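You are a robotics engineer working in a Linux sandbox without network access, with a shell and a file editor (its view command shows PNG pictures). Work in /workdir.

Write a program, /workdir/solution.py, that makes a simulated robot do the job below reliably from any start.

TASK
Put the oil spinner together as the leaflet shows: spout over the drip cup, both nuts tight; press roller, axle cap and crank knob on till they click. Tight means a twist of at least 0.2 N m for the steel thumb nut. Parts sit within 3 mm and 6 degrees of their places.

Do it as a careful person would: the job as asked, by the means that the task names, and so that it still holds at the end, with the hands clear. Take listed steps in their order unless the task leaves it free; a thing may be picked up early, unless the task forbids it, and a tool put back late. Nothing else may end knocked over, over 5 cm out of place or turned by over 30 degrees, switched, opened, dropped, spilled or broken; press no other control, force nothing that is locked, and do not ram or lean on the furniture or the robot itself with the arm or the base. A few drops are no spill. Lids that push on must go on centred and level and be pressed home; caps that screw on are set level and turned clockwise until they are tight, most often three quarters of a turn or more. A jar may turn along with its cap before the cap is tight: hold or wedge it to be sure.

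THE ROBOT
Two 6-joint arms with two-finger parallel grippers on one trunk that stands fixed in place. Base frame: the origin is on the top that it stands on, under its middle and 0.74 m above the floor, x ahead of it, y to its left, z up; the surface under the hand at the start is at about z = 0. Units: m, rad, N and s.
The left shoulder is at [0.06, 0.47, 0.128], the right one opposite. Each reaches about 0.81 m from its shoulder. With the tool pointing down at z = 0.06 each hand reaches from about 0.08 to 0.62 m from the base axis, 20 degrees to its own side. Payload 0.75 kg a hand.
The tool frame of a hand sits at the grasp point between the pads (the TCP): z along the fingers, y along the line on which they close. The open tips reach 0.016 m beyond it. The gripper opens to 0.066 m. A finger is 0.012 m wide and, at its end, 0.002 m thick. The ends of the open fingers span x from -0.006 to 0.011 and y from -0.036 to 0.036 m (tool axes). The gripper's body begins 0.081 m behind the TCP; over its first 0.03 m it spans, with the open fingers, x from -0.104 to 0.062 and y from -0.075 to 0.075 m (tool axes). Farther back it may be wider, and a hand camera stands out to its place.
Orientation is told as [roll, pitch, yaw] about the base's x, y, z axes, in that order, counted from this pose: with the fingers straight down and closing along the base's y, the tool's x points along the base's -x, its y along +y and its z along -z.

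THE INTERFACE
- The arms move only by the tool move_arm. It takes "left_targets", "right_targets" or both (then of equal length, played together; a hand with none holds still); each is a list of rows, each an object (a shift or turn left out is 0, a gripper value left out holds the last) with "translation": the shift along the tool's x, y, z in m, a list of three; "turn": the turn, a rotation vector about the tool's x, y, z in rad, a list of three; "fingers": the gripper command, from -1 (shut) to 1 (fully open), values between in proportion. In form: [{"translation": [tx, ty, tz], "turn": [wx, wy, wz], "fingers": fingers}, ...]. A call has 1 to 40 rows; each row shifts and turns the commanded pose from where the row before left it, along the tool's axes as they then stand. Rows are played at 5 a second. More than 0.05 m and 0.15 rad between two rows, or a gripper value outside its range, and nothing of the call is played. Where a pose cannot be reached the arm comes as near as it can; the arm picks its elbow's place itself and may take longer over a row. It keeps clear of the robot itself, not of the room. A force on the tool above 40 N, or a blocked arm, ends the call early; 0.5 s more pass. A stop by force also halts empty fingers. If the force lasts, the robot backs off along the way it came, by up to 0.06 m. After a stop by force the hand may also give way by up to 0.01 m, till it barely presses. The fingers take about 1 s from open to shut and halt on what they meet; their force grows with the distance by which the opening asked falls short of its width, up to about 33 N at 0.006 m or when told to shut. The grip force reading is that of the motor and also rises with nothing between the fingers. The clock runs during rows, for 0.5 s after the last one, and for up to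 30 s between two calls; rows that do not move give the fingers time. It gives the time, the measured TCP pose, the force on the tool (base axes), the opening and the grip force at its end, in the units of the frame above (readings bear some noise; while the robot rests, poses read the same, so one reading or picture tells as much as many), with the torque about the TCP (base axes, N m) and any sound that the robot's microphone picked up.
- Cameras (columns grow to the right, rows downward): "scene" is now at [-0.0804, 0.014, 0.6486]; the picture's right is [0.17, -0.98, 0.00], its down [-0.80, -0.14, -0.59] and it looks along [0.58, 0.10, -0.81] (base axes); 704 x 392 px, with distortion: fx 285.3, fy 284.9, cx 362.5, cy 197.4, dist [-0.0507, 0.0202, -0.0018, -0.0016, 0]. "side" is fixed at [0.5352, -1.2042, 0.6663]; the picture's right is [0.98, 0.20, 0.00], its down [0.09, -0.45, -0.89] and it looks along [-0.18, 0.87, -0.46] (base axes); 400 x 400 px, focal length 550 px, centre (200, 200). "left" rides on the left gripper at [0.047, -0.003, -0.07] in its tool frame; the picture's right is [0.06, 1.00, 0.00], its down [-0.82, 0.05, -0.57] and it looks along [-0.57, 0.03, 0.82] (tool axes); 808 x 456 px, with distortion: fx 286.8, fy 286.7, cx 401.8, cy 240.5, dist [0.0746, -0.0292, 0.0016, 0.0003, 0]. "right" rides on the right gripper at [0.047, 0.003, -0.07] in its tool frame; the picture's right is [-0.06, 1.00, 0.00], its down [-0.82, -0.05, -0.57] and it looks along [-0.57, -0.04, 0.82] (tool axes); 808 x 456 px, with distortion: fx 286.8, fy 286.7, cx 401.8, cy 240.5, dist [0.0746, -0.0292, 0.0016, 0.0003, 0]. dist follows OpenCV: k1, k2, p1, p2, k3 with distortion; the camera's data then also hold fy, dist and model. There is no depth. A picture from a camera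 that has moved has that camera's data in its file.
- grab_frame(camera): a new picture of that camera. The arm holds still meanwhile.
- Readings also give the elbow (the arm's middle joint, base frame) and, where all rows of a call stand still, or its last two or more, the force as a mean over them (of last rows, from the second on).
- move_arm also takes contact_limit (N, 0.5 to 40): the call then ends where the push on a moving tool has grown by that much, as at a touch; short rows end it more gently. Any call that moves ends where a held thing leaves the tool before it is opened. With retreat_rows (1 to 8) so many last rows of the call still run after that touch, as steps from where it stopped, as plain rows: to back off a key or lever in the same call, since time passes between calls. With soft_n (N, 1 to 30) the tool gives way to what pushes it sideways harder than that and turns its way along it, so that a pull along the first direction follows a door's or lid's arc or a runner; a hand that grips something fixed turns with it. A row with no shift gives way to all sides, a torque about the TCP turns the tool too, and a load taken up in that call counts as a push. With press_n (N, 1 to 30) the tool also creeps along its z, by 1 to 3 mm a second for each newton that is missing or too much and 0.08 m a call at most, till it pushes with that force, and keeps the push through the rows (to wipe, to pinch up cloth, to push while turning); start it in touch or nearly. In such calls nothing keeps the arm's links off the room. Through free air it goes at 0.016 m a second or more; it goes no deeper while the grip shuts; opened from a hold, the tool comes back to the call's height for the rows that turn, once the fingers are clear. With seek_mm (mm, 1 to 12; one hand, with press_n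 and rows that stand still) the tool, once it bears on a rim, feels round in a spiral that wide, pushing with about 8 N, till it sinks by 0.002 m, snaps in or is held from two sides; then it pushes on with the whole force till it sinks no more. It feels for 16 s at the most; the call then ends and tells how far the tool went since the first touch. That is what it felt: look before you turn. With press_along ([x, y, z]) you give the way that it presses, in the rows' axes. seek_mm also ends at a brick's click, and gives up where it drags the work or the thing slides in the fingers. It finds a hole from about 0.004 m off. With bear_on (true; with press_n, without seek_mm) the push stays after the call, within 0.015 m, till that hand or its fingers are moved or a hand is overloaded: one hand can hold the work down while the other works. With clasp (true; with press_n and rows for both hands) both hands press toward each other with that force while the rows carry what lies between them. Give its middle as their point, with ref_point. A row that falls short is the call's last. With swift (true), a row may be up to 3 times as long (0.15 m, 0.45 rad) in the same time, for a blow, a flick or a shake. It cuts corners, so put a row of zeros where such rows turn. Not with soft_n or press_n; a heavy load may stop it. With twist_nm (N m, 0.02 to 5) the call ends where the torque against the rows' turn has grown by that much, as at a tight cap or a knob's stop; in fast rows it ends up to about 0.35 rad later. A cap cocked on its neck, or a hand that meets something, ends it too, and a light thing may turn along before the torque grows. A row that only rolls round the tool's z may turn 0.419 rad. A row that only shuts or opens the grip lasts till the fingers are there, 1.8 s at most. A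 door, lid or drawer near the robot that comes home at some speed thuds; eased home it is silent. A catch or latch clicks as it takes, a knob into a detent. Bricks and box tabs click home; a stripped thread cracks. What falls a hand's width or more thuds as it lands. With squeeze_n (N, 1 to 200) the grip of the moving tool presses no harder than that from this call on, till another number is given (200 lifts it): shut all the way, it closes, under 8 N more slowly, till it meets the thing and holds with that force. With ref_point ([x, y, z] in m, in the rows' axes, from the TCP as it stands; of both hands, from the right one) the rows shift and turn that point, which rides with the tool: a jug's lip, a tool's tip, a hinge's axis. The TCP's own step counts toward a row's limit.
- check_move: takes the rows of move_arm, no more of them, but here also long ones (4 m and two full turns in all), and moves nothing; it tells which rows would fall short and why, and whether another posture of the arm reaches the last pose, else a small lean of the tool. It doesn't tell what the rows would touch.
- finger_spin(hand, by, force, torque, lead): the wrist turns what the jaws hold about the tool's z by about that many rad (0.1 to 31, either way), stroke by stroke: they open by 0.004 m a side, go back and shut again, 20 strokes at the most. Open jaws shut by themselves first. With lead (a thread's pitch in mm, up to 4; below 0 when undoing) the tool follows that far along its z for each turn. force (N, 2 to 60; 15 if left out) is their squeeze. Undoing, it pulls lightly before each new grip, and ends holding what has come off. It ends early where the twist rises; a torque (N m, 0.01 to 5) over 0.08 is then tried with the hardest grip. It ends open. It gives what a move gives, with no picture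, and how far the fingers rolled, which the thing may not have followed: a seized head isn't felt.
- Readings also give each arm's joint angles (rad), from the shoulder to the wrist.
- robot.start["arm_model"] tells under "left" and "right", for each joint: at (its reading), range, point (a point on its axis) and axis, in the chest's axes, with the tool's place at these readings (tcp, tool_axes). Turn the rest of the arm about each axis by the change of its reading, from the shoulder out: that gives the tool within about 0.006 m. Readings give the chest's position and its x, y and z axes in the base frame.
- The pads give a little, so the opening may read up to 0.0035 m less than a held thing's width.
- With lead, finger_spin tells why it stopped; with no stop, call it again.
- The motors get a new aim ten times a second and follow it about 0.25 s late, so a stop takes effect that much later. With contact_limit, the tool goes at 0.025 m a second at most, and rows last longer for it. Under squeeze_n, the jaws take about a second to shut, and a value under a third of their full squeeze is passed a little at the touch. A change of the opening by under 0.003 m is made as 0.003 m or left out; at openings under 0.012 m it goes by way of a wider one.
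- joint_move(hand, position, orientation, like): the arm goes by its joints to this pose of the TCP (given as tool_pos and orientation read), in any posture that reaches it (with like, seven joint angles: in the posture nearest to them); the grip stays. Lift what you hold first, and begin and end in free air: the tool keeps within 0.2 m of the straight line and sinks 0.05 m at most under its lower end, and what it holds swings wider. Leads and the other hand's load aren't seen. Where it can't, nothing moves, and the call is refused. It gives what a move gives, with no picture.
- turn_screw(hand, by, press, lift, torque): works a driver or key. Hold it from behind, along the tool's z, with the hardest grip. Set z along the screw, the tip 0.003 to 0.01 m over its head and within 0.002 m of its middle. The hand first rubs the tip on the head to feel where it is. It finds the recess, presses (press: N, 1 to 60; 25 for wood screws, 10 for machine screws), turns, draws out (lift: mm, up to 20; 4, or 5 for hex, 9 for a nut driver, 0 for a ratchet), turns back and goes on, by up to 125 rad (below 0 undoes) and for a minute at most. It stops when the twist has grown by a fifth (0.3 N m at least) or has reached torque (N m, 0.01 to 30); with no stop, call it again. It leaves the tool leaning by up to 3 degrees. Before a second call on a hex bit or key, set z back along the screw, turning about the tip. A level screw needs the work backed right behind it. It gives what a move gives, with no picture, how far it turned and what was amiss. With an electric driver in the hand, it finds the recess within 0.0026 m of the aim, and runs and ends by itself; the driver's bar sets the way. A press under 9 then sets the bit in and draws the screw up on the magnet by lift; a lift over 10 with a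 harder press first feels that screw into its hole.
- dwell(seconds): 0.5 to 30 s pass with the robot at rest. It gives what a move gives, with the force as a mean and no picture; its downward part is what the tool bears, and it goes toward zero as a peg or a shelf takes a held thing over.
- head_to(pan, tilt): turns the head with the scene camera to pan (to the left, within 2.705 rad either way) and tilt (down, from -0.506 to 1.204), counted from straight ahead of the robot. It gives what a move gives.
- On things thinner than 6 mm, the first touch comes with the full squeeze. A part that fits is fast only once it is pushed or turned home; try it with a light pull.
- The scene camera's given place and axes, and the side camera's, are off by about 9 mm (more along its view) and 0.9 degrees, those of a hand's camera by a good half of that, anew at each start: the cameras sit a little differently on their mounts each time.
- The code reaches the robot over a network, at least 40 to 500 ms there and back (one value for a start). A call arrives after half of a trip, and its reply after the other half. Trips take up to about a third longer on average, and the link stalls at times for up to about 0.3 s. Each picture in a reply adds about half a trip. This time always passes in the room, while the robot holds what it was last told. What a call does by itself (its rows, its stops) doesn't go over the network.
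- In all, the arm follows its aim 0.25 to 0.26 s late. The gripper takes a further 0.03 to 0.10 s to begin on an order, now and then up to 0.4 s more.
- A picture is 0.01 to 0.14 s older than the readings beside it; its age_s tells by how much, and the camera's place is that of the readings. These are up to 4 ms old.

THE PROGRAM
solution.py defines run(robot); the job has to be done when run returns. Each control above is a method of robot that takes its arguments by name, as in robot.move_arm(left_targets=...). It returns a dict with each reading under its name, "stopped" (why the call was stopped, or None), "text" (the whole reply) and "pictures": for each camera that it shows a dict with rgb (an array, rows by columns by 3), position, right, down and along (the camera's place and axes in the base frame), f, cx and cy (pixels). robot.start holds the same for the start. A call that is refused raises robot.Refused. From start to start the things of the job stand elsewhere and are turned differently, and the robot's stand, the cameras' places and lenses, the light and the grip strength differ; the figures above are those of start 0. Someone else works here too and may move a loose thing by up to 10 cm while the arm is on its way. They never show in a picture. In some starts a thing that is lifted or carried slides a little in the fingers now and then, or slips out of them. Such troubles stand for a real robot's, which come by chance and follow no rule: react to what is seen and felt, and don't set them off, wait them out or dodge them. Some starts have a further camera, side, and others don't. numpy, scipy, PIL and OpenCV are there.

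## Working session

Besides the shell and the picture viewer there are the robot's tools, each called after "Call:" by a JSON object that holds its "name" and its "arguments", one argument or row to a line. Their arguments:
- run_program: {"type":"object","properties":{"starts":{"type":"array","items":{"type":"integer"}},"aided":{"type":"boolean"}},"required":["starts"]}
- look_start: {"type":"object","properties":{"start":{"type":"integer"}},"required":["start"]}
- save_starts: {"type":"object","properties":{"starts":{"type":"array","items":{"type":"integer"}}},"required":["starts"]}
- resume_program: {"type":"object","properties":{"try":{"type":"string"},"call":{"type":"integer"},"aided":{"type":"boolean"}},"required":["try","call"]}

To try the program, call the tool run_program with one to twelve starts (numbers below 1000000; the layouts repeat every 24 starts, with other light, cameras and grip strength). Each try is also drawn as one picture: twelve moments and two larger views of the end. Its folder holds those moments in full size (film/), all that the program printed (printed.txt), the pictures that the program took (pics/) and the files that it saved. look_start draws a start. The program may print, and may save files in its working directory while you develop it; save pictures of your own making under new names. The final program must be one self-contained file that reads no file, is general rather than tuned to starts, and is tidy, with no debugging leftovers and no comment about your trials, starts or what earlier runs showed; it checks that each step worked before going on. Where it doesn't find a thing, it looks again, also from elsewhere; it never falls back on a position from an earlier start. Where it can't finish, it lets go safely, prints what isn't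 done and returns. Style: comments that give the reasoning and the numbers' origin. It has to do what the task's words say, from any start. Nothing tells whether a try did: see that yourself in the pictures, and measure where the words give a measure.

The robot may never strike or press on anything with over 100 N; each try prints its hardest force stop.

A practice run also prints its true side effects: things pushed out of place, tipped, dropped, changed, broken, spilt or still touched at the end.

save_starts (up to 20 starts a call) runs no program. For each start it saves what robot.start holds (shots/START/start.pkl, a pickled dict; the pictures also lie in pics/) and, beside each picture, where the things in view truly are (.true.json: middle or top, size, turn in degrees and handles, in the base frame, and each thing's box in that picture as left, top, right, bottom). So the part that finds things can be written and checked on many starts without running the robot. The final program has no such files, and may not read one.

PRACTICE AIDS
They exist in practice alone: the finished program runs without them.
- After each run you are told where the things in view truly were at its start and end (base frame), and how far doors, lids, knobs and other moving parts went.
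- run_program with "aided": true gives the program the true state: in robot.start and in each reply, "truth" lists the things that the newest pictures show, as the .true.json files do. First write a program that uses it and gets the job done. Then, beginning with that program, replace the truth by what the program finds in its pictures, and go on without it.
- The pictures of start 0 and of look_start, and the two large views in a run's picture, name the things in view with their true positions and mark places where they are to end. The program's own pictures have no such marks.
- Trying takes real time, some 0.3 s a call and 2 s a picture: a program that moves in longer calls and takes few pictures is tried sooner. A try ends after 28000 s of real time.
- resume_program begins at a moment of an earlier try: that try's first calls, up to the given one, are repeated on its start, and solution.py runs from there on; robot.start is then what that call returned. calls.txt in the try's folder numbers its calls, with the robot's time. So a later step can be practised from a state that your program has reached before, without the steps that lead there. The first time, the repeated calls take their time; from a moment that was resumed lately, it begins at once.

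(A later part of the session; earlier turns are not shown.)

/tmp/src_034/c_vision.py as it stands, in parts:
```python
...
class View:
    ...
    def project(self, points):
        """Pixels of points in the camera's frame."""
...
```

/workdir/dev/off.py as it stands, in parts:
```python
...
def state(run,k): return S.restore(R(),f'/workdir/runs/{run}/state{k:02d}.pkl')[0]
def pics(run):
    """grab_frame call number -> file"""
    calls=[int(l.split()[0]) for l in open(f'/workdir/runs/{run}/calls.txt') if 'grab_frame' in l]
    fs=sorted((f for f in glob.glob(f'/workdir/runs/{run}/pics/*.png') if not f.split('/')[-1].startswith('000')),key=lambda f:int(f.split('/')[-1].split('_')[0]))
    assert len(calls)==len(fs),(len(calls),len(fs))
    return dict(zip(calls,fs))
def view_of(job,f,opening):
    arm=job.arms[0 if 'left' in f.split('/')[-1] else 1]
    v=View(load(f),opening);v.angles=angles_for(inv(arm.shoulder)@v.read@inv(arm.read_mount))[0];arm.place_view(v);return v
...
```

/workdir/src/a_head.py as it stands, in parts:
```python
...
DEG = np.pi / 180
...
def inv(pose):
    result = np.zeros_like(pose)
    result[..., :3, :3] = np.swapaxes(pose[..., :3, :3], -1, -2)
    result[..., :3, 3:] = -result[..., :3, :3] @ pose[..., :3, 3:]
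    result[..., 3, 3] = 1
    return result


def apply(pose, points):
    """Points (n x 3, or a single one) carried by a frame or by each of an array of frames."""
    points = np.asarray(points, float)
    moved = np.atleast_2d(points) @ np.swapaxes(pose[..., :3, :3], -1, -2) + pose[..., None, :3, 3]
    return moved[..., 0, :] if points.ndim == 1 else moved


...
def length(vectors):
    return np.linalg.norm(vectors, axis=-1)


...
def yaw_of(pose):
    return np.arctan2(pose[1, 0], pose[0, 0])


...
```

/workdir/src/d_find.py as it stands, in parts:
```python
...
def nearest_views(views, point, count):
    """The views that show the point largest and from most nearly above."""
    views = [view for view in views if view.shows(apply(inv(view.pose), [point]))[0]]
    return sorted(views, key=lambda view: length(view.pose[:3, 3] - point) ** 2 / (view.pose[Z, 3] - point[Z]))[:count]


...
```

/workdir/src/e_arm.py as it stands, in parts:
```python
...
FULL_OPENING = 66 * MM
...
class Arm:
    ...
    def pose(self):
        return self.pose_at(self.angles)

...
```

```bash
cd /workdir; cat src/d_find.py
```

```text
# ---------------------------------------------------------------- finding things

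# The bounds of each colour's tint (see View.tint), from pictures of the parts in many lights.
COLOURS = {"green": [(-1.2, -0.6, -0.5), (0.3, -0.15, -0.08)], "blue": [(-1.2, -0.6, 0.15), (0.3, -0.1, 0.8)],
           "red": [(-1.2, 0.68, -0.35), (0.3, 1.6, 0.1)], "orange": [(-1.2, 0.33, -1.2), (0.3, 0.75, -0.25)],
           "tan": [(-0.7, 0.08, -0.5), (0.6, 0.32, -0.14)], "yellow": [(-1.4, 0.05, -3), (0.3, 0.4, -0.5)],
           "black": [(-3, -0.06, -0.06), (-0.55, 0.06, 0.06)], "white": [(0, -0.05, -0.08), (0.9, 0.06, 0.05)],
           "steel": [(-0.65, -0.05, -0.05), (0.4, 0.05, 0.05)]}

# The table is mapped from straight above, at the heights where the parts have their top edges.
CELL = 2 * MM
MAP_X, MAP_Y = np.arange(-0.02, 0.72, CELL), np.arange(-0.62, 0.68, CELL)
MAP_LEVELS = np.array([12, 26, 42, 80]) * MM
CONVINCING = 0.3    # the merit from which a thing counts as seen
FALL_RANGE = 0.13   # how far from under the hand a fallen part is looked for in every pose
LENIENT = 3.5       # how much more the colour of a thing that is expected may differ: shadows and reflections


@dataclass(eq=False)
class Thing:
    part: Part
    pose: np.ndarray         # in the room while it is loose, in the tool's frame while held, else in the base's
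    merit: float = 1.0       # how well the pictures bear it out, from 0 to 1
    oriented: bool = True    # false until its mark has been seen

    @property
    def middle(self):
        return apply(self.pose, (0, 0, self.part.height / 2))

    @property
    def lean(self):
        return round(lean_of(self.pose) / LYING) * LYING

    @property
    def askew(self):
        """Whether it leans on something, so that its lean is only roughly known."""
        return abs(lean_of(self.pose) - self.lean) > 1.5 * DEG

    @property
    def bottom(self):
        return apply(self.pose, self.part.body.cloud)[:, Z].min()


def likeness(tint, colour, slack=1.0):
    low, high = np.float32(COLOURS[colour])
    beyond = np.maximum(np.maximum((low - tint) / np.float32([slack, 1, 1]), tint - high), 0)    # shadows darken
    return np.exp(-((beyond / np.float32([0.15, 0.05, 0.05]) / slack) ** 2).sum(-1))


class Map:
    """The views' tints, projected onto one level and blended; near and steep views count most."""

    def __init__(self, views, level, screen=None):
        points = np.column_stack(grid(MAP_X[::4], MAP_Y[::4], [level]))
        fine = np.stack(np.meshgrid(np.arange(len(MAP_Y)) / 4, np.arange(len(MAP_X)) / 4), -1).astype(np.float32)
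        total, weights = 0, 1e-3
        for view in views:
            eye, local = view.pose[:3, 3], apply(inv(view.pose), points)
            weight = view.shows(local) * ((eye[Z] - level) / length(local) ** 2) ** 3
            if screen:
                weight[weight > 0] *= ~screen.hides(eye, points[weight > 0])
            coarse = np.c_[view.project(local), weight].reshape(len(MAP_X[::4]), -1, 3).astype(np.float32)
            coarse[..., 2] = cv2.erode(coarse[..., 2], np.ones((3, 3)))
            coarse = cv2.remap(coarse, fine, None, cv2.INTER_LINEAR, borderMode=cv2.BORDER_REPLICATE)
            total = total + coarse[..., 2:] * cv2.remap(view.tint, coarse[..., :2].copy(), None, cv2.INTER_LINEAR)
            weights = weights + coarse[..., 2:]
        self.tint = total / weights

    @cached_property
    def edges(self):
        """The products of the slopes, scaled so that a clear edge gives 1 across itself and 0 along itself."""
        x, y = np.gradient(self.tint, axis=(0, 1))
        products = np.array([(x * x).sum(-1), 2 * (x * y).sum(-1), (y * y).sum(-1)])
        return products / (products[0] + products[2] + 0.04 ** 2)

    @staticmethod
    def mean_over(image, points, weights=1.0):
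        """For each cell, the mean of the image over the points laid out round that cell."""
        cells = np.round(points[:, :2] / CELL).astype(int)
        half = abs(cells).max()
        kernel = np.zeros((2 * half + 1, 2 * half + 1), np.float32)
        np.add.at(kernel, tuple((cells + half).T), weights / len(points))
        return cv2.filter2D(image, -1, kernel, borderType=cv2.BORDER_CONSTANT)

    def filled(self, face, colour, poses):
        """For each cell, how much of the face has the colour in the best of the poses, and which pose that is."""
        coloured = likeness(self.tint, colour)
        scores = [self.mean_over(coloured, apply(pose, face)) for pose in poses]
        return np.max(scores, 0), np.argmax(scores, 0)

    def outlined(self, body):
        """For each cell, how much of the upright body's outline lies along edges."""
        points, tangents = body.outline(np.array([0, 0, 9.0]), 2 / CELL)
        x, y, _ = tangents.T
        return sum(self.mean_over(image, points, weights) for image, weights in zip(self.edges, (y * y, -x * y, x * x)))


def peaks(scores, count):
    """The highest cells that lie 20 mm apart, if they come near the best: their indices and their shifts."""
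    scores = cv2.GaussianBlur(scores, (0, 0), 1)
    scores = scores * (scores >= cv2.dilate(scores, np.ones((21, 21))))
    cells = [np.unravel_index(k, scores.shape) for k in np.argsort(-scores, None)[:count]]
    return [(cell, shift(MAP_X[cell[0]], MAP_Y[cell[1]])) for cell in cells if scores[cell] > max(0.6 * scores.max(), 0.1)]


def nearest_views(views, point, count):
    """The views that show the point largest and from most nearly above."""
    views = [view for view in views if view.shows(apply(inv(view.pose), [point]))[0]]
    return sorted(views, key=lambda view: length(view.pose[:3, 3] - point) ** 2 / (view.pose[Z, 3] - point[Z]))[:count]


def merit_of(view, part, found, others, slack):
    """How far a fit is borne out by edges and colour, from 0 to 1; it is less where little of the part shows."""
    eye, face = view.pose[:3, 3], apply(found.pose, part.face)
    face = apply(inv(view.pose), face[~others.joined([(part.body, found.pose)]).hides(eye, face)])
    colours = likeness(view.sample(view.tint, view.project(face[view.shows(face)])), part.colour, slack)
    whole = len(part.body.outline(apply(inv(found.pose), eye), view.density(found.pose))[0])
    return found.support * colours.sum() / (len(colours) + 1) * min(found.count / min(0.6 * whole, 60), 1)


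def weigh(view, thing, others, doubt, slack=LENIENT, height=0.2):
    """The thing as one view shows it, when its place is known to within doubt, and its height as given (mm)."""
    part = thing.part
    has_heading = part is BAR or thing.lean == LYING
    yaws = span(-1, 1, 0.34) * (4 if part is BAR else 12) * DEG if has_heading else [0]
    x, y, yaw = grid(*[span(-doubt, doubt, doubt / 6) * MM] * 2, yaws)
    pose = view.best_motion(part.body, thing.pose, about(thing.middle, shift(x, y) @ spin(Z, yaw)), others)
    spread = (2, 2, 2, 4, 4, 1.5) if thing.askew else (0.01, 0.01, 5 if has_heading else 0.01, 4, 4, height)
    found = fit([view], part.body, pose, spread, others, reach=4)
    return Thing(part, found.pose, merit_of(view, part, found, others, slack), thing.oriented)


def mark_outlines(thing, mark, turns, eye, density, others):
    """What the eye would see of the thing's mark after each of the turns: points, tangents, the turn's number."""
    part, found = thing.part, []
    for number, pose in enumerate(thing.pose @ turns):
        points, tangents = mark.outline(apply(inv(pose), eye), density)
        found.append(np.c_[apply(pose, points), tangents @ pose[:3, :3].T, np.full(len(points), number)])
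    found = np.vstack(found)
    found = found[~others.joined([(part.body, thing.pose)]).hides(eye, found[:, :3])]
    return found[:, :3], found[:, 3:6], found[:, 6].astype(int)


def edge_votes(view, thing, others):
    """For each of the thing's turns: above 0 if its mark would lie on edges, below if it would lie on none."""
    part, density = thing.part, view.density(thing.pose)
    points, tangents, numbers = mark_outlines(thing, part.mark, part.turns, view.pose[:3, 3], density, others)
    shown = view.shows(apply(inv(view.pose), points))
    pixels, normals = view.trace(points[shown], tangents[shown])
    whole = len(part.mark.outline(np.array([0, 0, -1.0]), density)[0])
    return np.bincount(numbers[shown], view.contrast(view.tones, pixels, 1.5 * normals) - 0.7, len(part.turns)) / whole


def hole_votes(view, thing, others):
    """For each end of a push-on part: up to 1 if it is darker in the middle, down to -1 if it is plain.

    The logs of brightness differ by 0.5 and more at a hole, by under 0.05 at a plain end. A part that was fitted
    the wrong way round is off by up to 3 mm along its axis, so the hole is looked for at several places.
    """
    votes, eye = np.zeros(2), view.pose[:3, 3]
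    places = shift(*grid([-MM, 0, MM], [-MM, 0, MM], span(-2, 3, 1) * MM))
    probes = apply(places, np.vstack([ring(1.3 * MM, 0, 8)[0], ring(6.2 * MM, 0, 16)[0]])).reshape(-1, 3)
    for end, pose in enumerate(thing.pose @ thing.part.turns):
        local, facing = apply(inv(view.pose) @ pose, probes), unit(pose[:3, 3] - eye) @ pose[:3, Z]
        if facing > 0.25 and view.shows(local).all() and not others.hides(eye, apply(pose, probes)).any():
            light = view.sample(view.tint[..., 0], view.project(local)).reshape(len(places), -1)
            darker = (np.percentile(light[:, 8:], 10, axis=1) - light[:, :8].mean(1)).max()
            width = 7 * MM * facing * view.focal[0] / length(pose[:3, 3] - eye)    # of the hole, in pixels
            votes[end] = min(width / 6, 1) ** 2 * np.clip(darker / 0.2 - 1, -1, 1)
    return votes


def orient(thing, views, others):
    """Turns the thing so that its mark lies where the views show it. Gives the turns that are still open."""
    part, votes, sights = thing.part, [np.zeros(len(thing.part.turns))], [None]
    for view in views:
        seen = weigh(view, thing, others, 3)
        if seen.merit > CONVINCING:
            votes.append((hole_votes if part.mark is HOLE else edge_votes)(view, seen, others))
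            sights.append((view, seen))
    scores = np.sum(votes, 0)
    best = scores.argmax()
    turns = inv(part.turns[best]) @ part.turns
    rivals = (length(step_of(turns)[:, :3]) > 25 * DEG) & (scores > scores[best] - 0.25)
    # Where a mark may be at any angle, not seeing it elsewhere does not tell just where it is.
    thing.pose, thing.oriented = thing.pose @ part.turns[best], not rivals.any() and (len(turns) == 2 or scores[best] > 0.1)
    note("orient", part.name, np.array(votes)[1:, best], scores[length(step_of(turns)[:, :3]) > 25 * DEG].max())
    clearest = sights[np.array(votes)[:, best].argmax()]
    if thing.oriented and clearest and part.turns is ANY_YAW:
        view, seen = clearest
        thing.pose = fit([view], part.body, seen.pose @ part.turns[best], (0.01, 0.01, 2, 1, 1, 0.5), others, reach=3).pose
    return np.vstack([EYE[None], turns[rivals]])


def overlap(one, other):
    """Whether two things would be in the same place."""
    plans = [cKDTree(apply(thing.pose, thing.part.body.cloud)[:, :2]) for thing in (one, other)]
    return min(plans[0].query(other.middle[:2])[0], plans[1].query(one.middle[:2])[0]) < 9 * MM


def find(parts, views, known, screen, tumbled=False):
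    """Things for as many of the parts as the views show, apart from the known bodies (body, pose).

    Colour and outline on the map propose places; fitting the part to the best views of each decides.
    """
    maps, others, proposals = {}, Body().joined(known), []
    taken = cKDTree(np.vstack([apply(pose, body.cloud) for body, pose in known]))
    free = taken.query(np.column_stack(grid(MAP_X[::2], MAP_Y[::2], [0.012])), distance_upper_bound=8 * MM)[0] > 1
    free = cv2.resize(free.reshape(len(MAP_X[::2]), -1).astype(np.float32), (len(MAP_Y), len(MAP_X)))
    for part in dict.fromkeys(parts):
        for lean in part.rests[:2 if tumbled else 1]:
            yaws = np.arange(0, 180, 7.5 if part is BAR else 20) if part is BAR or lean == LYING else np.zeros(1)
            poses = spin(Z, yaws * DEG) @ part.resting(lean)
            level = abs(MAP_LEVELS - apply(poses[0], part.face)[:, Z].max() + 3 * MM).argmin()
            if level not in maps:
                maps[level] = Map(views, MAP_LEVELS[level], screen)
            scores, which = maps[level].filled(part.face, part.colour, poses)
            if len(poses) == 1:
                scores *= maps[level].outlined(part.body)
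            for cell, place in peaks(scores * free, 5):
                thing = Thing(part, place @ poses[which[cell]], oriented=part.mark is None)
                seen = sorted((weigh(view, thing, others, 7, 1) for view in nearest_views(views, thing.middle, 3)),
                              key=lambda thing: -thing.merit)
                if seen:
                    seen[0].merit = np.mean([thing.merit for thing in seen[:2]])
                    proposals.append(seen[0])
    found, wanted = [], list(parts)
    for thing in sorted(proposals, key=lambda thing: -thing.merit):
        if thing.merit > CONVINCING and thing.part in wanted and not any(overlap(thing, other) for other in found):
            wanted.remove(thing.part)
            found.append(thing)
    return found


def rests_near(part, known, near):
    """The ways in which a fallen part could rest on the known bodies: turns about its centre, and places for each.

    At each place and turn it is lowered till it touches; it would stay where no slight turn lets it sink further.
    """
    cell, step = (3 * MM, 15 * DEG) if part.radius < 20 * MM else (6 * MM, 11.25 * DEG)
    count, margin = int(FALL_RANGE / cell), int(length(part.body.cloud - part.centre).max() / cell) + 1
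    points = np.vstack([apply(pose, body.surface(0.7 * cell)) for body, pose in known])
    cells = np.round((points - near)[:, :2] / cell).astype(int)
    inside = (abs(cells) <= count + margin).all(1)
    ground = np.zeros((2 * (count + margin) + 1,) * 2, np.float32)
    np.maximum.at(ground, tuple(cells[inside].T + count + margin), points[inside, Z])
    shifted = sliding_window_view(ground, (2 * count + 1,) * 2)
    x, y = grid(*[np.arange(-count, count + 1) * cell] * 2)
    # Upside down, the other parts look the same or cannot be taken.
    leans = np.array([spin(Z, way) @ spin(Y, lean) @ spin(Z, -way)
                      for lean in span(0, UPTURNED if part in (CUP, NUT) else LYING, step)
                      for way in np.linspace(0, 2 * np.pi, int(2 * np.pi * np.sin(lean) / step) + 1, endpoint=False)])
    alike = leans[:, :3, Z] @ leans[:, :3, Z].T > np.cos(1.5 * step)
    for yaw in np.arange(0, 180, 7.5 if part is BAR else 180) * DEG:
        turns, heights = leans @ spin(Z, yaw) @ shift(*-part.centre), []
        for cloud in apply(turns, part.body.cloud).astype(np.float32):
            under = shifted[tuple(np.round(cloud[:, :2] / cell).astype(int).T + margin)]
            heights.append((under - cloud[:, Z, None, None]).max(0).ravel())
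        heights = np.array(heights)
        for turn, height, neighbours in zip(turns, heights, alike):
            stays = height < heights[neighbours].min(0) + 0.3 * MM
            if stays.any():
                yield turn, np.c_[near[X] + x, near[Y] + y, height][stays]


def rate_rests(part, views, rests):
    """The poses of the rests, sorted by the contrast along their outline and the colour within it."""
    blur, rated = 1.2 if part.radius < 20 * MM else 2.5, []
    images = [(cv2.GaussianBlur(view.tones, (0, 0), blur), likeness(view.tint, part.colour, 2)) for view in views]
    for turn, places in rests:
        typical, poses, scores = shift(*places.mean(0)) @ turn, shift(*places.T) @ turn, []
        for view, (tones, colour) in zip(views, images):
            eye, face = apply(inv(typical), view.pose[:3, 3]), part.face[::len(part.face) // 40 + 1]
            points, tangents = (some[::len(some) // 40 + 1] for some in part.body.outline(eye, view.density(typical)))
            normals = view.trace(apply(typical, points), tangents @ turn[:3, :3].T)[1]
            outline, inside = (view.project(apply(inv(view.pose) @ poses, some))
                               for some in (points, face[~part.body.hides(eye, face)]))
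            coloured = view.sample(colour, inside).sum(1) / (inside.shape[1] + 1)
            scores.append(coloured * view.contrast(tones, outline, 1.5 * blur * normals).mean(1))
        scores = np.sort(scores, 0)[-3:].mean(0)    # it may be hidden in the other views
        rated += [(scores[k], poses[k]) for k in np.argsort(-scores)[:8]]
    return [pose for _, pose in sorted(rated, key=lambda rest: -rest[0])]


def find_fallen(part, views, known, near):
    """The part, in whatever pose it has come to rest near a point, or None."""
    others, tried, found = Body().joined(known), [], []

    def fitted(pose, spread, bonus=0.0):
        pose = fit(views, part.body, pose, spread, others, reach=9, pivot=shift(*apply(pose, part.centre))).pose
        merits = [merit_of(view, part, fit([view], part.body, pose, (0.3, 0.3, 0.3, 1, 1, 1), others, reach=3), others, 2)
                  for view in views]
        note("      rest", np.mean(sorted(merits)[-3:]) + bonus, apply(pose, (0, 0, part.height / 2)) / MM, lean_of(pose) / DEG, bonus, np.array(merits))
        return Thing(part, pose, np.mean(sorted(merits)[-3:]) + bonus, part.mark is None)

    for pose in rate_rests(part, views, rests_near(part, known, near)):
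        face = apply(pose, part.face)
        if len(tried) < 20 and all(tree.query(face)[0].max() > 3 * MM + part.radius / 12 for tree in tried):
            tried.append(cKDTree(face))
            found.append(fitted(pose, (8, 8, 8, 5, 5, 5)))
            if not Thing(part, pose).askew:    # the likelier rest, whose lean and height are known exactly
                found.append(fitted(pose, (0.01, 0.01, 8, 5, 5, 0.3), 0.08))
    best = max(found, key=lambda thing: thing.merit)
    return best if best.merit > CONVINCING + 0.1 else None


def find_base(view, body):
    """The best fit of the base, with what is fitted to it, to a green plate in the view."""
    poses, plate = spin(Z, np.arange(0, 360, 10) * DEG), Body(BASE.shapes[0][0]).surface(6 * MM)
    scores, which = Map([view], 12 * MM).filled(plate, "green", poses)
    x, y, yaw = grid(*[span(-18, 18, 3) * MM] * 2, span(-9, 9, 1.5) * DEG)
    fits = [Fit(EYE, 0.0, 0, EYE)]
    for cell, place in peaks(scores, 2):
        middle = apply(place @ poses[which[cell]], plate.mean(0))
        for turn in HEADINGS[::6]:    # the plate's plan alone hardly tells its sides apart
            pose = about(middle, spin(Z, turn)) @ place @ poses[which[cell]]
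            pose = view.best_motion(body, pose, about(middle, shift(x, y) @ spin(Z, yaw)), blur=1.5)
            fits.append(fit([view], body, pose, (0.7, 0.7, 5, 15, 15, 8), reach=6))
    note("base fits", np.array([f.support for f in fits]))
    return max(fits, key=lambda found: found.support)


def find_leaflet(view):
    """The leaflet, which faces the robot: the place of its sheet that is bright inside and has the table before it."""
    x, y = grid(span(0.3, 0.66, 0.004), span(-0.3, 0.3, 0.006))
    along, across = grid(span(4, 304, 20) * MM, span(-204, 204, 34) * MM)
    inside = apply(LEAFLET.shapes[0][1], np.c_[along, across, 0 * along])
    border = inside[(along < 5 * MM) | ((abs(across) > 200 * MM) & (along < 0.09))]
    outside = border + np.where(border[:, :1] < 5 * MM, (-10 * MM, 0, -8 * MM), np.sign(border * (0, 1, 0)) * 14 * MM)
    light = [view.sample(view.tint[..., 0], view.project(apply(inv(view.pose) @ shift(x, y), points))) for points in (border, outside)]
    best = np.clip(light[0] - light[1], -0.3, 0.3).mean(1).argmax()
    return shift(x[best], y[best])
```

```bash
cd /workdir; cat src/b_shapes.py src/c_vision.py
```

```text
# ---------------------------------------------------------------- shapes

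def ring(radius, height, count):
    """Points of a level circle and its tangents."""
    angle = np.arange(count) * 2 * np.pi / count
    cos, sin, flat = np.cos(angle), np.sin(angle), np.zeros(count)
    return np.c_[radius * cos, radius * sin, flat + height], np.c_[-sin, cos, flat]


def line(start, end, density):
    """Points of a straight edge and its tangents."""
    count = int(np.clip(length(end - start) * density, 3, 60))
    return np.linspace(start, end, count), np.tile(unit(end - start), (count, 1))


class Tube:
    """An upright cylinder, perhaps bored or tapered.

    edges names those that show well in pictures: t and b for the outer rims at top and bottom, i and j for
    the bore's, s for the two sides. A rim that is not sharp shows further in, by the bevel. A dome is the radius
    of a top rim that is well rounded; where it does not bound the outline, it shows as a change of shading.
    """

    def __init__(self, radius, bottom, top, edges="tsb", bore=0.0, foot=None, bevel=0.0, dome=0.0, at=(0, 0, 0), turn=EYE):
        self.radius, self.bottom, self.top = radius * MM, bottom * MM, top * MM
        self.bore, self.bevel, self.dome, self.foot = bore * MM, bevel * MM, dome * MM, (foot or radius) * MM
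        self.edges, self.pose = edges, shift(*np.array(at) * MM) @ turn
        self.ball = np.array([0, 0, (top + bottom) / 2, np.hypot(radius, (top - bottom) / 2)]) * MM

    def outline(self, eye, density):
        cut = self.dome or self.bevel
        rims = {"t": (self.radius - cut, self.top - cut), "i": (self.bore, self.top),
                "b": (self.foot - self.bevel, self.bottom + self.bevel), "j": (self.bore, self.bottom)}
        found = [ring(radius, height, int(np.clip(2 * np.pi * radius * density, 12, 120)))
                 for key, (radius, height) in rims.items() if key in self.edges]
        if self.dome:
            points, tangents = found[0]
            out = unit(np.cross(tangents, points - eye))    # to where the line of sight grazes the rounding
            out *= np.sign((out * points)[:, :2].sum(1, keepdims=True))
            shading = unit(unit(points * (1, 1, 0)) + (0, 0, 1.5))
            found[0] = points + self.dome * np.where(out[:, Z:] > 0, out, shading), tangents
        level = self.foot + (self.radius - self.foot) * (eye[Z] - self.bottom) / (self.top - self.bottom)
        if "s" in self.edges and abs(level) < length(eye[:2]):
            for side in (-1, 1):
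                angle = np.arctan2(eye[Y], eye[X]) + side * np.arccos(level / length(eye[:2]))
                out = np.array([np.cos(angle), np.sin(angle), 0])
                low, high = self.foot * out + [0, 0, self.bottom], self.radius * out + [0, 0, self.top - self.dome]
                found.append(line(0.92 * low + 0.08 * high, 0.08 * low + 0.92 * high, density))
        return found

    def hides(self, eye, points):
        slack = 0.25 * MM + 1.2 * self.bevel + 0.25 * self.dome    # keeps a shape from hiding its own edges
        ray = points - eye
        rise = np.where(abs(ray[:, Z]) < 1e-9, 1e-9, ray[:, Z])
        ends = np.sort([(self.bottom + slack - eye[Z]) / rise, (self.top - slack - eye[Z]) / rise], axis=0)
        first, last = np.maximum(ends[0], 0), np.minimum(ends[1], 1)
        nearest = np.clip(-(ray[:, :2] @ eye[:2]) / (length(ray[:, :2]) ** 2 + 1e-12), first, last)
        taper = (self.radius - self.foot) / (self.top - self.bottom)
        radii = [length(eye[:2] + t[:, None] * ray[:, :2]) + taper * (self.top - eye[Z] - t * rise) for t in (first, last, nearest)]
        in_bore = np.maximum(*radii[:2]) < self.bore + slack if self.bore else False
        return (first < last) & (np.min(radii, 0) < self.radius - slack) & np.logical_not(in_bore)

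    def surface(self, step):
        rings = [(np.interp(z, (self.bottom, self.top), (self.foot, self.radius)), z)
                 for z in span(self.bottom, self.top, step)]
        rings += [(radius, self.top) for radius in span(self.bore, self.radius, step)[:-1]]
        return np.vstack([ring(radius, z, max(int(2 * np.pi * radius / step), 6))[0] for radius, z in rings])


class Bead(Tube):
    """A rolled rim. Its outer outline shows all round, the inner one only before the inside of its vessel."""

    def __init__(self, radius, top, thickness):
        super().__init__(radius, top - thickness, top, bore=radius - thickness, bevel=thickness / 4)

    def outline(self, eye, density):
        half = (self.top - self.bottom) / 2
        points, tangents = ring(self.radius - half, self.top - half, int(np.clip(2 * np.pi * self.radius * density, 12, 120)))
        out = half * unit(np.cross(points - eye, tangents)) * np.sign(eye[Z] - self.top)
        near = ((eye - points) * points)[:, :2].sum(1) > 0
        return [(points + out, tangents), ((points - out)[near], tangents[near])]


class Slab:
    """A plate with a convex plan, corners anticlockwise. Its edges are used short of the rounded corners."""

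    def __init__(self, corners, bottom, top, edges="t", corner=2.0, pose=EYE):
        self.corners, self.bottom, self.top = np.array(corners) * MM, bottom * MM, top * MM
        self.edges, self.corner, self.pose = edges, corner * MM, pose
        self.ahead = unit(np.roll(self.corners, -1, 0) - self.corners)
        out = np.c_[self.ahead[:, Y], -self.ahead[:, X], np.zeros(len(corners))]
        self.normals = np.vstack([out, (0, 0, 1), (0, 0, -1)])
        self.offsets = np.r_[(out[:, :2] * self.corners).sum(1), self.top, -self.bottom]
        middle = self.corners.mean(0)
        self.ball = np.r_[middle, self.top, length(self.corners - middle).max() + self.top - self.bottom]

    def outline(self, eye, density):
        starts = self.corners + self.corner * self.ahead
        ends = np.roll(self.corners, -1, 0) - self.corner * self.ahead
        return [line(np.r_[start, z], np.r_[end, z], density) for start, end in zip(starts, ends)
                for key, z in (("t", self.top), ("b", self.bottom)) if key in self.edges]

    def hides(self, eye, points):
        rate = (points - eye) @ self.normals.T + 1e-12
        crossing = (self.offsets - 0.3 * MM - self.normals @ eye) / rate
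        return np.where(rate < 0, crossing, 0).max(1).clip(0) < np.where(rate > 0, crossing, 1).min(1).clip(None, 1)

    def surface(self, step):
        plan = np.column_stack(grid(*map(span, self.corners.min(0), self.corners.max(0), (step, step))))
        plan = plan[(plan @ self.normals[:-2, :2].T <= self.offsets[:-2] + 1e-6).all(1)]
        return np.vstack([np.c_[plan, np.full(len(plan), z)] for z in (self.bottom, self.top)])


class Wire:
    """A straight edge that hides nothing."""

    pose, ball = EYE, np.zeros(4)

    def __init__(self, start, end):
        self.start, self.end = np.array(start) * MM, np.array(end) * MM

    def outline(self, eye, density):
        return [line(self.start, self.end, density)]

    def hides(self, eye, points):
        return np.zeros(len(points), bool)


class Body:
    """A rigid set of shapes. Each has a frame, and a ball (middle and radius) that encloses it."""

    def __init__(self, *shapes):
        self.shapes = [(shape, shape.pose) for shape in shapes]

    def joined(self, others):
        """This body with others, each given with its frame."""
        result = Body()
        result.shapes = self.shapes + [(shape, pose @ own) for body, pose in others for shape, own in body.shapes]
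        return result

    def outline(self, eye, density):
        """The points of the edges that the eye sees, and their tangents."""
        found = [(apply(pose, points), tangents @ pose[:3, :3].T)
                 for (shape, pose), own_eye in zip(self.shapes, apply(self.backs, eye))
                 for points, tangents in shape.outline(own_eye, density)]
        points, tangents = (np.vstack(column) for column in zip(*found))
        seen = ~self.hides(eye, points)
        return points[seen], tangents[seen]

    def hides(self, eye, points):
        hidden = np.zeros(len(points), bool)
        if self.shapes and len(points):
            to_balls = self.balls[:, :3] - eye
            in_line = unit(points - eye) @ to_balls.T > np.sqrt(abs(length(to_balls) ** 2 - self.balls[:, 3] ** 2))
            in_line |= length(to_balls) < self.balls[:, 3]
            for k in np.flatnonzero(in_line.any(0)):
                some, back = in_line[:, k], self.backs[k]
                hidden[some] |= self.shapes[k][0].hides(apply(back, eye), apply(back, points[some]))
        return hidden

    @cached_property
    def backs(self):
        return inv(np.array([pose for _, pose in self.shapes]))

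    @cached_property
    def balls(self):
        return np.array([[*pose[:3, :3] @ shape.ball[:3] + pose[:3, 3], shape.ball[3]] for shape, pose in self.shapes])

    def surface(self, step):
        return np.vstack([apply(pose, shape.surface(step)) for shape, pose in self.shapes])

    @cached_property
    def cloud(self):
        """Points on the surface, closer together than a finger is wide."""
        return self.surface(7 * MM)


def box(x0, x1, y0, y1):
    return [(x0, y0), (x1, y0), (x1, y1), (x0, y1)]


# ---------------------------------------------------------------- the parts

# All sizes were measured by fitting these shapes to close pictures of the parts. A part's frame lies under its
# axis as it stands. The base's frame lies under the centre pin, x towards the wheel's side, the cup towards -y.
POST, AXLE, CRANK, CUP_RING = 112.0, 51.4, 29.1, -108.4

BASE = Body(
    Slab([(-40, -141.8), (40, -141.8), (129.6, -50), (129.6, 59.7), (-129.6, 59.7), (-129.6, -50)], 0, 12.6, corner=12),
    Slab(box(-100.4, -43.7, -70.4, -45.7), 14, 14.1),                                   # label
    Tube(24.2, 14, 15.9, "t", at=(0, CUP_RING, 0)),
    Tube(42, 14, 47, ""), Tube(50, 47, 49.5, "t"),                                      # pedestal
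    Tube(12.5, 49.5, 63.4, "t"), Tube(4, 63.4, 101, "s"),                               # collar and centre pin
    *[shape for side in (-1, 1) for shape in (
        Tube(8.5, 14, 107.2, "ts", at=(side * POST, 0, 0)),                             # post
        Tube(3.9, 107.2, 168, "s", at=(side * POST, 0, 0)),                             # its stud
        Tube(3.1, 29, 65, "s", at=(side * 10.2, -76.8, 0)))])                           # fork for the spout

# The leaflet leans back from its foot edge (its frame, x away from the robot); its stand ends 193 mm behind.
LEAFLET = Body(Slab(box(0, 308, -210, 210), -1, 0, pose=shift(z=5 * MM) @ spin(Y, -59 * DEG)))
LEAFLET_DEPTH = 193 * MM

UPRIGHT, LYING, UPTURNED = 0.0, 90 * DEG, 180 * DEG
HEADINGS = np.arange(0, 360, 15) * DEG
AT_AXIS = tuple((0, 0, heading) for heading in HEADINGS)
AT_DRUM_WALL = tuple((69 * np.cos(a), 69 * np.sin(a), a + side * 90 * DEG) for a in HEADINGS for side in (-1, 1))
ACROSS_BAR = tuple((x, 0, heading) for x in (0, 20, -20) for heading in (0, 180 * DEG))


@dataclass(eq=False)
class Part:
    name: str
    body: Body                  # its first shape has the part's colour
    colour: str
    width: float                # mm between the pads
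    floor: float                # mm above the part's foot that the fingertips go down to
    grips: tuple = AT_AXIS      # where in its plan the pads may close (mm), and the hand's heading there
    rests: tuple = (UPRIGHT,)   # the leans at which it can rest on the table, the usual one first
    mark: Body = None           # the detail that tells which way it faces
    turns: tuple = ()           # the turns that change nothing but the mark's place
    is_round: bool = True       # whether its turn about its own axis is of no account
    squeeze: float = 200.0      # N; 200 is the gripper's full force
    pad: float = 4.0            # mm along the tool's x at which it is held; the pads' middle unless it has to spin

    @cached_property
    def height(self):
        return self.body.cloud[:, Z].max()

    @cached_property
    def radius(self):
        return length(self.body.cloud[:, :2]).max()

    @cached_property
    def centre(self):
        """Roughly its centre of mass."""
        return np.array([0, 0, self.body.cloud[:, Z].mean()])

    @cached_property
    def face(self):
        """Points on the coloured shape."""
        return Body(self.body.shapes[0][0]).surface(max(self.radius / 8, 2.5 * MM))

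    def resting(self, lean):
        """The part's frame as it rests with that lean, its middle over the origin."""
        pose = spin(Y, lean) @ shift(z=-self.height / 2)
        return shift(z=-apply(pose, self.body.cloud)[:, Z].min()) @ pose


ANY_YAW, HALF_TURN = spin(Z, np.arange(0, 360, 1.5) * DEG), spin(Z, np.r_[0, np.pi])
SPOUT = Tube(6, 72, 96, "ts", at=(0, 0, 8), turn=spin(X, 90 * DEG))
AXLE_PIN = Tube(4, 10, 41, "ts", bevel=0.5, at=(AXLE, 0, 0))
CRANK_PIN = Tube(3, 11.2, 25, "ts", bevel=0.5, at=(CRANK, 0, 0))
HOLE = Body(Tube(3.5, 0, 0.1, "b"), Tube(40, -3, 3, "", 8))    # the hood keeps grazing views from counting


def push_on(name, tube, colour, floor, rests=(UPRIGHT, LYING)):
    """A cylinder with a blind hole in its foot."""
    return Part(name, Body(tube), colour, 2 * tube.radius / MM, floor, rests=rests, mark=HOLE,
                turns=np.array([EYE, shift(z=tube.top) @ spin(Y, UPTURNED)]))


BUSH = Part("bearing bush", Body(Tube(11, 0, 10, "tsbij", 4.45, bevel=0.2)), "white", 22, 2, rests=(UPRIGHT, LYING))
CUP = Part("drip cup", Body(Tube(24.4, 0, 27.4, "b", 23.6, foot=21.6), Tube(20.2, 0, 1.35, "t"), Bead(25.2, 28.2, 1.6)),
           "yellow", 49, 14, rests=(UPRIGHT, LYING), squeeze=8)
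DRUM = Part("drum", Body(Tube(70, 0, 80, "tis", 67.9), Tube(69, 0, 2, "", 13.3), Tube(16.5, 2, 13.1, "ti", 13.3), SPOUT),
            "steel", 2, 58, AT_DRUM_WALL, mark=Body(SPOUT), turns=ANY_YAW, is_round=False)
BASKET = Part("basket", Body(Tube(58, 0, 44.6, "tisb", 54.8), Tube(57, 0, 2, ""), Tube(9, 2, 44.6, "ts"),
                             Tube(4, 44.6, 96, "ts", bevel=0.5)), "orange", 8, 72)
LID = Part("lid", Body(Tube(15, 9.5, 21.3, "tsbi", 4.95, bevel=0.3), Tube(72, 6, 9, "t", 4.95), Tube(66, 0, 6, "", 64)),
           "black", 29.6, 11.5)
SLEEVE = Part("spacer sleeve", Body(Tube(9, 0, 40, "tsbij", 4.45, bevel=0.2)), "black", 18, 22, rests=(UPRIGHT, LYING))
BAR = Part("bridge bar", Body(Slab(box(-128, 128, -18, 18), 0, 10, "tb", 3), AXLE_PIN,
                              *[Tube(radius, 9.9, 10, "t", at=(x, 0, 0)) for x, radius in ((-POST, 4.5), (0, 5.2), (POST, 4.5))]),
           "green", 36, 1.5, ACROSS_BAR, mark=Body(AXLE_PIN), turns=HALF_TURN, is_round=False)
NUT = Part("thumb nut", Body(Tube(12.3, 3.5, 14, "tsbi", 4.2), Tube(8, 0, 3.5, "bj", 4.2)), "steel", 25.2, 4,
           rests=(UPRIGHT, LYING), pad=0)
WHEEL = Part("hand wheel", Body(Tube(37.2, 0, 11.2, "t"), Tube(40, 2.6, 9.4, "tb"), Tube(9.9, 11.2, 22, "tis", 4.43), CRANK_PIN),
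             "red", 19.8, 13, mark=Body(CRANK_PIN), turns=ANY_YAW, is_round=False)
ROLLER = push_on("drive roller", Tube(11, 0, 18, bevel=0.3), "blue", 5)
CAP = push_on("axle cap", Tube(9, 0, 13, bevel=0.1, dome=2.8), "white", 3)
KNOB = push_on("crank knob", Tube(9, 0, 36, bevel=0.2, dome=3.5), "tan", 16, rests=(LYING, UPRIGHT))
# ---------------------------------------------------------------- pictures

# The outline of a finger as the hand's camera sees it (tool frame, mm, y outwards from the pad), fitted to
# pictures at several openings: its far edge, its tip and its near edge.
FINGER_EDGES = np.array([[(-3.6, 0.5, 9.3), (-21.2, 5.4, -38.8)],
                         [(9.3, 0.0, 14.8), (3.3, 0.0, 14.75)],
                         [(15.3, 17.7, -21.3), (7.6, 0.5, 17.4)]])

# Brightness and two colour differences.
OPPONENTS = np.float32([[1 / 3, 1, 0.5], [1 / 3, -1, 0.5], [1 / 3, 0, -1]])


def finger_edges(opening, side):
    return (FINGER_EDGES + [0, opening / MM / 2, 0]) * [1, side, 1]


class View:
    """One picture. pose is the camera's frame in the room; a hand's camera also has a mount and fingers in view."""

    def __init__(self, picture, opening=None):
        self.rgb = cv2.GaussianBlur(picture["rgb"].astype(np.float32), (0, 0), 0.7)
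        self.tones = np.sqrt(self.rgb + 10) @ OPPONENTS    # the root evens out the grain of dark and light places
        self.size = np.array(self.rgb.shape[1::-1])
        self.focal = np.array([picture["f"], picture.get("fy", picture["f"])])
        self.centre = np.array([picture["cx"], picture["cy"]])
        self.distortion = picture.get("dist", np.zeros(5))
        axes = Rotation.from_matrix(np.column_stack([picture["right"], picture["down"], picture["along"]]))
        self.read = self.pose = frame(axes.as_matrix(), picture["position"])
        self.opening, self.mount = opening, None

    @cached_property
    def tint(self):
        """Logs of brightness, of red to green and of blue to green, counted from those of the bare table."""
        logs = np.log(self.rgb + 4) @ np.float32([[1 / 3, 1, 0], [1 / 3, -1, -1], [1 / 3, 0, 1]])
        points = apply(inv(self.pose), np.column_stack(grid(span(0.03, 0.6, 0.01), span(-0.55, 0.6, 0.01), [0])))
        samples = np.vstack([self.sample(logs, self.project(points[self.shows(points)])), (np.log(120), 0, 0)])
        return logs - np.median(samples[length(samples[:, 1:]) < 0.28], axis=0).astype(np.float32)    # it is grey

    def project(self, points):
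        """Pixels of points in the camera's frame."""
        depth = np.maximum(points[..., Z], MM)
        x, y = np.clip(points[..., X] / depth, -2.2, 2.2), np.clip(points[..., Y] / depth, -1.4, 1.4)
        k1, k2, p1, p2, k3 = self.distortion
        r2 = np.minimum(x * x + y * y, 3.2)    # beyond the picture's corners the polynomial would fold back
        gain = 1 + r2 * (k1 + r2 * (k2 + r2 * k3))
        return self.centre + self.focal * np.stack([x * gain + 2 * p1 * x * y + p2 * (r2 + 2 * x * x),
                                                    y * gain + p1 * (r2 + 2 * y * y) + 2 * p2 * x * y], -1)

    def shows(self, points):
        """Which points (camera's frame) lie within the picture and not behind the fingers."""
        pixels = self.project(points)
        seen = (points[..., Z] > 0.02) & (pixels > 5).all(-1) & (pixels < self.size - 6).all(-1)
        if self.mount is not None:
            rays = unit(points @ self.mount[:3, :3].T)
            for side in (-1, 1):
                edges = finger_edges(self.opening, side) * MM - self.mount[:3, 3]
                normals = unit(np.cross(edges[:, 0], edges[:, 1]))
                normals *= np.sign(normals @ edges[[2, 0, 0], [0, 1, 1]].T).diagonal()[:, None]
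                seen &= (rays @ normals.T < -0.012).any(-1)    # 0.012 rad is some three pixels
            # The fingers' roots come into view from the sides as they shut.
            wide = (self.opening / 2 + 7 * MM) / (19 * MM)
            seen &= (rays[..., X] > -0.42 * rays[..., Z]) | (abs(rays[..., Y]) < wide * rays[..., Z])
        return seen

    def sample(self, image, pixels):
        flat = pixels.reshape(-1, 2).astype(np.float32)
        padded = np.resize(flat, (len(flat) // 1024 + 1, 1024, 2))    # remap takes 32767 rows or columns at most
        values = cv2.remap(image, padded, None, cv2.INTER_LINEAR, borderMode=cv2.BORDER_REPLICATE)
        return values.reshape((-1,) + image.shape[2:])[:len(flat)].reshape(pixels.shape[:-1] + image.shape[2:])

    def density(self, pose):
        """Points per metre of outline that make one every 2.5 pixels."""
        return 0.4 * self.focal[0] / max(length(self.pose[:3, 3] - pose[:3, 3]), 0.08)

    def outline(self, body, pose, others=None):
        """The body's edges that show: points (room), their pixels and the edges' normals in the picture."""
        eye = self.pose[:3, 3]
        points, tangents = body.outline(apply(inv(pose), eye), self.density(pose))
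        points, tangents = apply(pose, points), tangents @ pose[:3, :3].T
        seen = self.shows(apply(inv(self.pose), points))
        if others is not None:
            seen[seen] = ~others.hides(eye, points[seen])
        return points[seen], *self.trace(points[seen], tangents[seen])

    def trace(self, points, tangents):
        """The pixels of points on edges (room), and the edges' normals in the picture."""
        pixels, ahead = self.project(apply(inv(self.pose), np.array([points, points + 1e-4 * tangents])))
        return pixels, unit(ahead - pixels)[:, ::-1] * (1, -1)

    def edges_near(self, pixels, normals, reach):
        """How far along each normal the likeliest edge lies (pixels), and how strong it is (0 to 1)."""
        steps = np.arange(-reach - 1, reach + 1.01, 0.5)
        across = pixels[:, None] + steps[:, None] * normals[:, None]
        along = np.c_[-normals[:, Y], normals[:, X]][:, None]
        profile = sum(self.sample(self.tones, across + k * along) for k in (-1, 0, 1)) / 3
        slope = length(profile[:, 4:] - profile[:, :-4])
        before, here, after, steps = slope[:, :-2], slope[:, 1:-1], slope[:, 2:], steps[3:-3]
        peak = (here > before) & (here >= after) & (here > 0.25)    # the grain stays under 0.25
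        merit = peak * np.sqrt(np.minimum(here, 2.5)) * np.exp(-0.5 * (steps / (0.6 * reach)) ** 2)
        best = np.arange(len(pixels)), merit.argmax(1)
        summit = 0.25 * (before - after)[best] / np.minimum((before + after - 2 * here)[best], -1e-6)
        return np.where(peak[best], steps[best[1]] + summit, 0), peak[best] * np.minimum(here[best] / 1.5, 1)

    def has_edge(self, pixels, normals):
        gaps, strengths = self.edges_near(pixels, normals, 2)
        return (abs(gaps) < 0.9) & (strengths > 0)

    def contrast(self, image, pixels, offsets):
        """How much the image differs between the two sides of each pixel; 1.5 is a clear edge."""
        change = self.sample(image, pixels + offsets) - self.sample(image, pixels - offsets)
        return np.minimum(length(change.reshape(pixels.shape[:-1] + (image[0, 0].size,))), 1.5)

    def best_motion(self, body, pose, motions, others=None, image=None, blur=1.0):
        """The pose after that one of the motions (room) which brings the body's outline onto the most contrast."""
        points, _, normals = self.outline(body, pose, others)
        if len(points) < 6:
            return pose
        keep = slice(None, None, len(points) // 200 + 1)
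        points, offset = points[keep], 1.5 * blur * normals[keep]
        image = cv2.GaussianBlur(self.tones if image is None else image, (0, 0), blur)
        merit = [self.contrast(image, self.project(apply(inv(self.pose) @ some, points)), offset).mean(1)
                 for some in np.array_split(motions, len(motions) // 1000 + 1)]
        return motions[np.concatenate(merit).argmax()] @ pose


@dataclass
class Fit:
    pose: np.ndarray
    support: float        # the share of the outline that lies on an edge of the picture
    count: int            # the points of the outline that show
    weight: np.ndarray    # 6 x 6, how firmly the picture holds the pose (inverse covariance)


def fit(views, body, pose, spread, others=None, reach=6, expected=None, pivot=None):
    """Moves the body until its outline lies on the edges in the pictures.

    spread (three turns in degrees, three shifts in mm, in the pivot's frame) tells how far it may be from the
    expected pose; reach is how many pixels its outline may be off at first.
    """
    expected = pose if expected is None else expected
    pivot = shift(*expected[:3, 3]) if pivot is None else pivot
    prior = np.diag(1 / (np.array(spread) * np.repeat([DEG, MM], 3)) ** 2)
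    for reach in [r for r in (12, 9, 6, 4) if r <= reach] + [3, 2, 2]:
        rates, gaps, strengths = [], [], []
        for view in views:
            points, pixels, normals = view.outline(body, pose, others)
            gap, strength = view.edges_near(pixels, normals, reach)
            seen = inv(view.pose)
            pull = np.column_stack([((view.project(apply(seen, points + 1e-5 * axis)) - pixels) * normals).sum(1)
                                    for axis in pivot[:3, :3].T]) / 1e-5
            rates.append(np.c_[np.cross(apply(inv(pivot), points), pull), pull])
            gaps.append(gap)
            strengths.append(strength)
        rate, gap, strength = np.vstack(rates), np.concatenate(gaps), np.concatenate(strengths)
        if len(gap) < 6:
            return Fit(expected, 0.0, 0, np.zeros((6, 6)))
        strayed, step = step_of(inv(pivot) @ pose @ inv(expected) @ pivot), np.zeros(6)
        for _ in range(5):
            # Points on another edge count for little; neighbours err alike, so each is trusted to a pixel only.
            trust = strength / (1 + ((gap - rate @ step) / (0.17 * reach)) ** 2)
            weight = rate.T @ (trust[:, None] * rate)
            step = np.linalg.solve(weight + prior, rate.T @ (trust * gap) - prior @ strayed)
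        pose = pivot @ nudge(step) @ inv(pivot) @ pose
    return Fit(pose, np.mean((abs(gap - rate @ step) < 0.7) & (strength > 0)), len(gap), weight)
```

```bash
cd /workdir; grep -h "^found" runs/040_start5/log.txt | head -20; cat dev/off.py; ls runs/040_start5 | grep -v "^v0" | head -40; ls runs/040_start5/pics | head -50 | tr '\n' ' '
```

```text
found drive roller 0.94 [0.49 0.08 0.01] 0.00
found basket 0.84 [0.28 0.26 0.05] 0.00
found spacer sleeve 0.80 [ 0.17 -0.18  0.02] 0.00
found bridge bar 0.77 [ 0.47 -0.24  0.02] 0.00
found hand wheel 0.76 [ 0.37 -0.17  0.01] 0.00
found spacer sleeve 0.75 [ 0.11 -0.26  0.02] 0.00
found bearing bush 0.73 [ 0.4  -0.28  0.01] 0.00
found lid 0.71 [0.23 0.49 0.01] 0.00
found thumb nut 0.67 [ 0.35 -0.42  0.01] 0.00
found thumb nut 0.66 [ 0.17 -0.38  0.01] 0.00
found crank knob 0.60 [0.42 0.3  0.01] 1.57
found axle cap 0.50 [0.54 0.2  0.01] 0.00
found drip cup 0.42 [ 0.24 -0.25  0.01] 0.00
found drum 0.40 [0.57 0.37 0.04] 0.00
"""Offline helpers: load a run's state and pictures."""
import sys,json,glob,re,os,pickle;sys.path.insert(0,'/workdir')
os.chdir('/tmp')
import solution as S
from solution import *
U6=np.repeat([DEG,MM],3)
def load(f):
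    d=json.load(open(f[:-4]+'.json'));d['rgb']=cv2.imread(f)[...,::-1].copy();return d
class R:
    start={};Refused=Exception
def state(run,k): return S.restore(R(),f'/workdir/runs/{run}/state{k:02d}.pkl')[0]
def pics(run):
    """grab_frame call number -> file"""
    calls=[int(l.split()[0]) for l in open(f'/workdir/runs/{run}/calls.txt') if 'grab_frame' in l]
    fs=sorted((f for f in glob.glob(f'/workdir/runs/{run}/pics/*.png') if not f.split('/')[-1].startswith('000')),key=lambda f:int(f.split('/')[-1].split('_')[0]))
    assert len(calls)==len(fs),(len(calls),len(fs))
    return dict(zip(calls,fs))
def view_of(job,f,opening):
    arm=job.arms[0 if 'left' in f.split('/')[-1] else 1]
    v=View(load(f),opening);v.angles=angles_for(inv(arm.shoulder)@v.read@inv(arm.read_mount))[0];arm.place_view(v);return v
def draw(view,items,scale=2,gamma=0.7):
    im=cv2.resize(((view.rgb.clip(0,255)/255)**gamma*255).astype(np.uint8)[...,::-1],None,fx=scale,fy=scale,interpolation=cv2.INTER_CUBIC)
    for k,(body,pose,*o) in enumerate(items):
        for q in view.outline(body,pose,*o)[1]:
            cv2.circle(im,tuple(np.round((q+.5)*scale-.5).astype(int).tolist()),1,[(0,0,255),(0,255,0),(255,0,255)][k%3],-1)
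    return im
calls.txt
film
film.png
hunt0642.pkl
hunt0718.pkl
hunt0741.pkl
hunt0764.pkl
hunt0787.pkl
hunt0809.pkl
hunt0832.pkl
log.txt
pics
printed.txt
solution.py
state00.pkl
state01.pkl
state02.pkl
state03.pkl
state04.pkl
state05.pkl
state06.pkl
state07.pkl
state08.pkl
state09.pkl
state10.pkl
state11.pkl
state12.pkl
000_left.json 000_left.png 000_right.json 000_right.png 000_scene.json 000_scene.png 000_side.json 000_side.png 007_scene.json 007_scene.png 009_left.json 009_left.png 012_left.json 012_left.png 014_left.json 014_left.png 016_right.json 016_right.png 019_right.json 019_right.png 021_right.json 021_right.png 024_left.json 024_left.png 027_left.json 027_left.png 029_left.json 029_left.png 032_left.json 032_left.png 034_left.json 034_left.png 037_left.json 037_left.png 039_left.json 039_left.png 042_left.json 042_left.png 046_right.json 046_right.png 049_right.json 049_right.png 051_right.json 051_right.png 054_right.json 054_right.png 057_right.json 057_right.png 060_right.json 060_right.png 
```

```bash
cd /workdir; cat > /tmp/a.py <<'E'
exec(open('/workdir/dev/off.py').read())
run='040_start5';job=state(run,0);P_=pics(run)
fs=[f for c,f in sorted(P_.items()) if c<=job.link.reply['time_s']*0+200][:40]
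import re
st=[l for l in open(f'/workdir/runs/{run}/log.txt') if l.startswith('==== step 0')][0];n=int(st.split()[4]);print(st)
views=[(f,view_of(job,f,FULL_OPENING)) for c,f in sorted(P_.items()) if c<=n and 'scene' not in f][6:]
tiles=[]
for pt in ([0.115,-0.339,0.007],[0.54,0.2,0.007]):
    pt=np.array(pt);row=[]
    vs=nearest_views([v for f,v in views],pt,4)
    for v in vs:
        u=v.project(apply(inv(v.pose),[pt]))[0].astype(int);print(pt,u,length(v.pose[:3,3]-pt))
        im=cv2.copyMakeBorder(v.rgb.clip(0,255).astype(np.uint8)[...,::-1],60,60,60,60,cv2.BORDER_CONSTANT)[u[1]:u[1]+120,u[0]:u[0]+120]
        row.append(cv2.resize(im,None,fx=3,fy=3,interpolation=cv2.INTER_CUBIC))
    while len(row)<4: row.append(row[0]*0)
    tiles.append(np.hstack(row))
cv2.imwrite('/tmp/o.png',np.vstack(tiles))
print(job.leaflet[:3,3],yaw_of(job.leaflet)/DEG)
E
python /tmp/a.py
```

```text
==== step 0 call 68 time 131.60 cpu 28.18

[ 0.12 -0.34  0.01] [366  20] 0.3421776105925456
[ 0.12 -0.34  0.01] [708 273] 0.5600377077909146
[ 0.12 -0.34  0.01] [500 263] 0.7168414942774868
[0.54 0.2  0.01] [410 362] 0.40027208590460683
[0.54 0.2  0.01] [359 391] 0.46784833972278167
[0.54 0.2  0.01] [644 146] 0.4883017976561069
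[0.54 0.2  0.01] [609 182] 0.44528867495405494
[ 0.55 -0.02  0.  ] 0.8060695793364416
```

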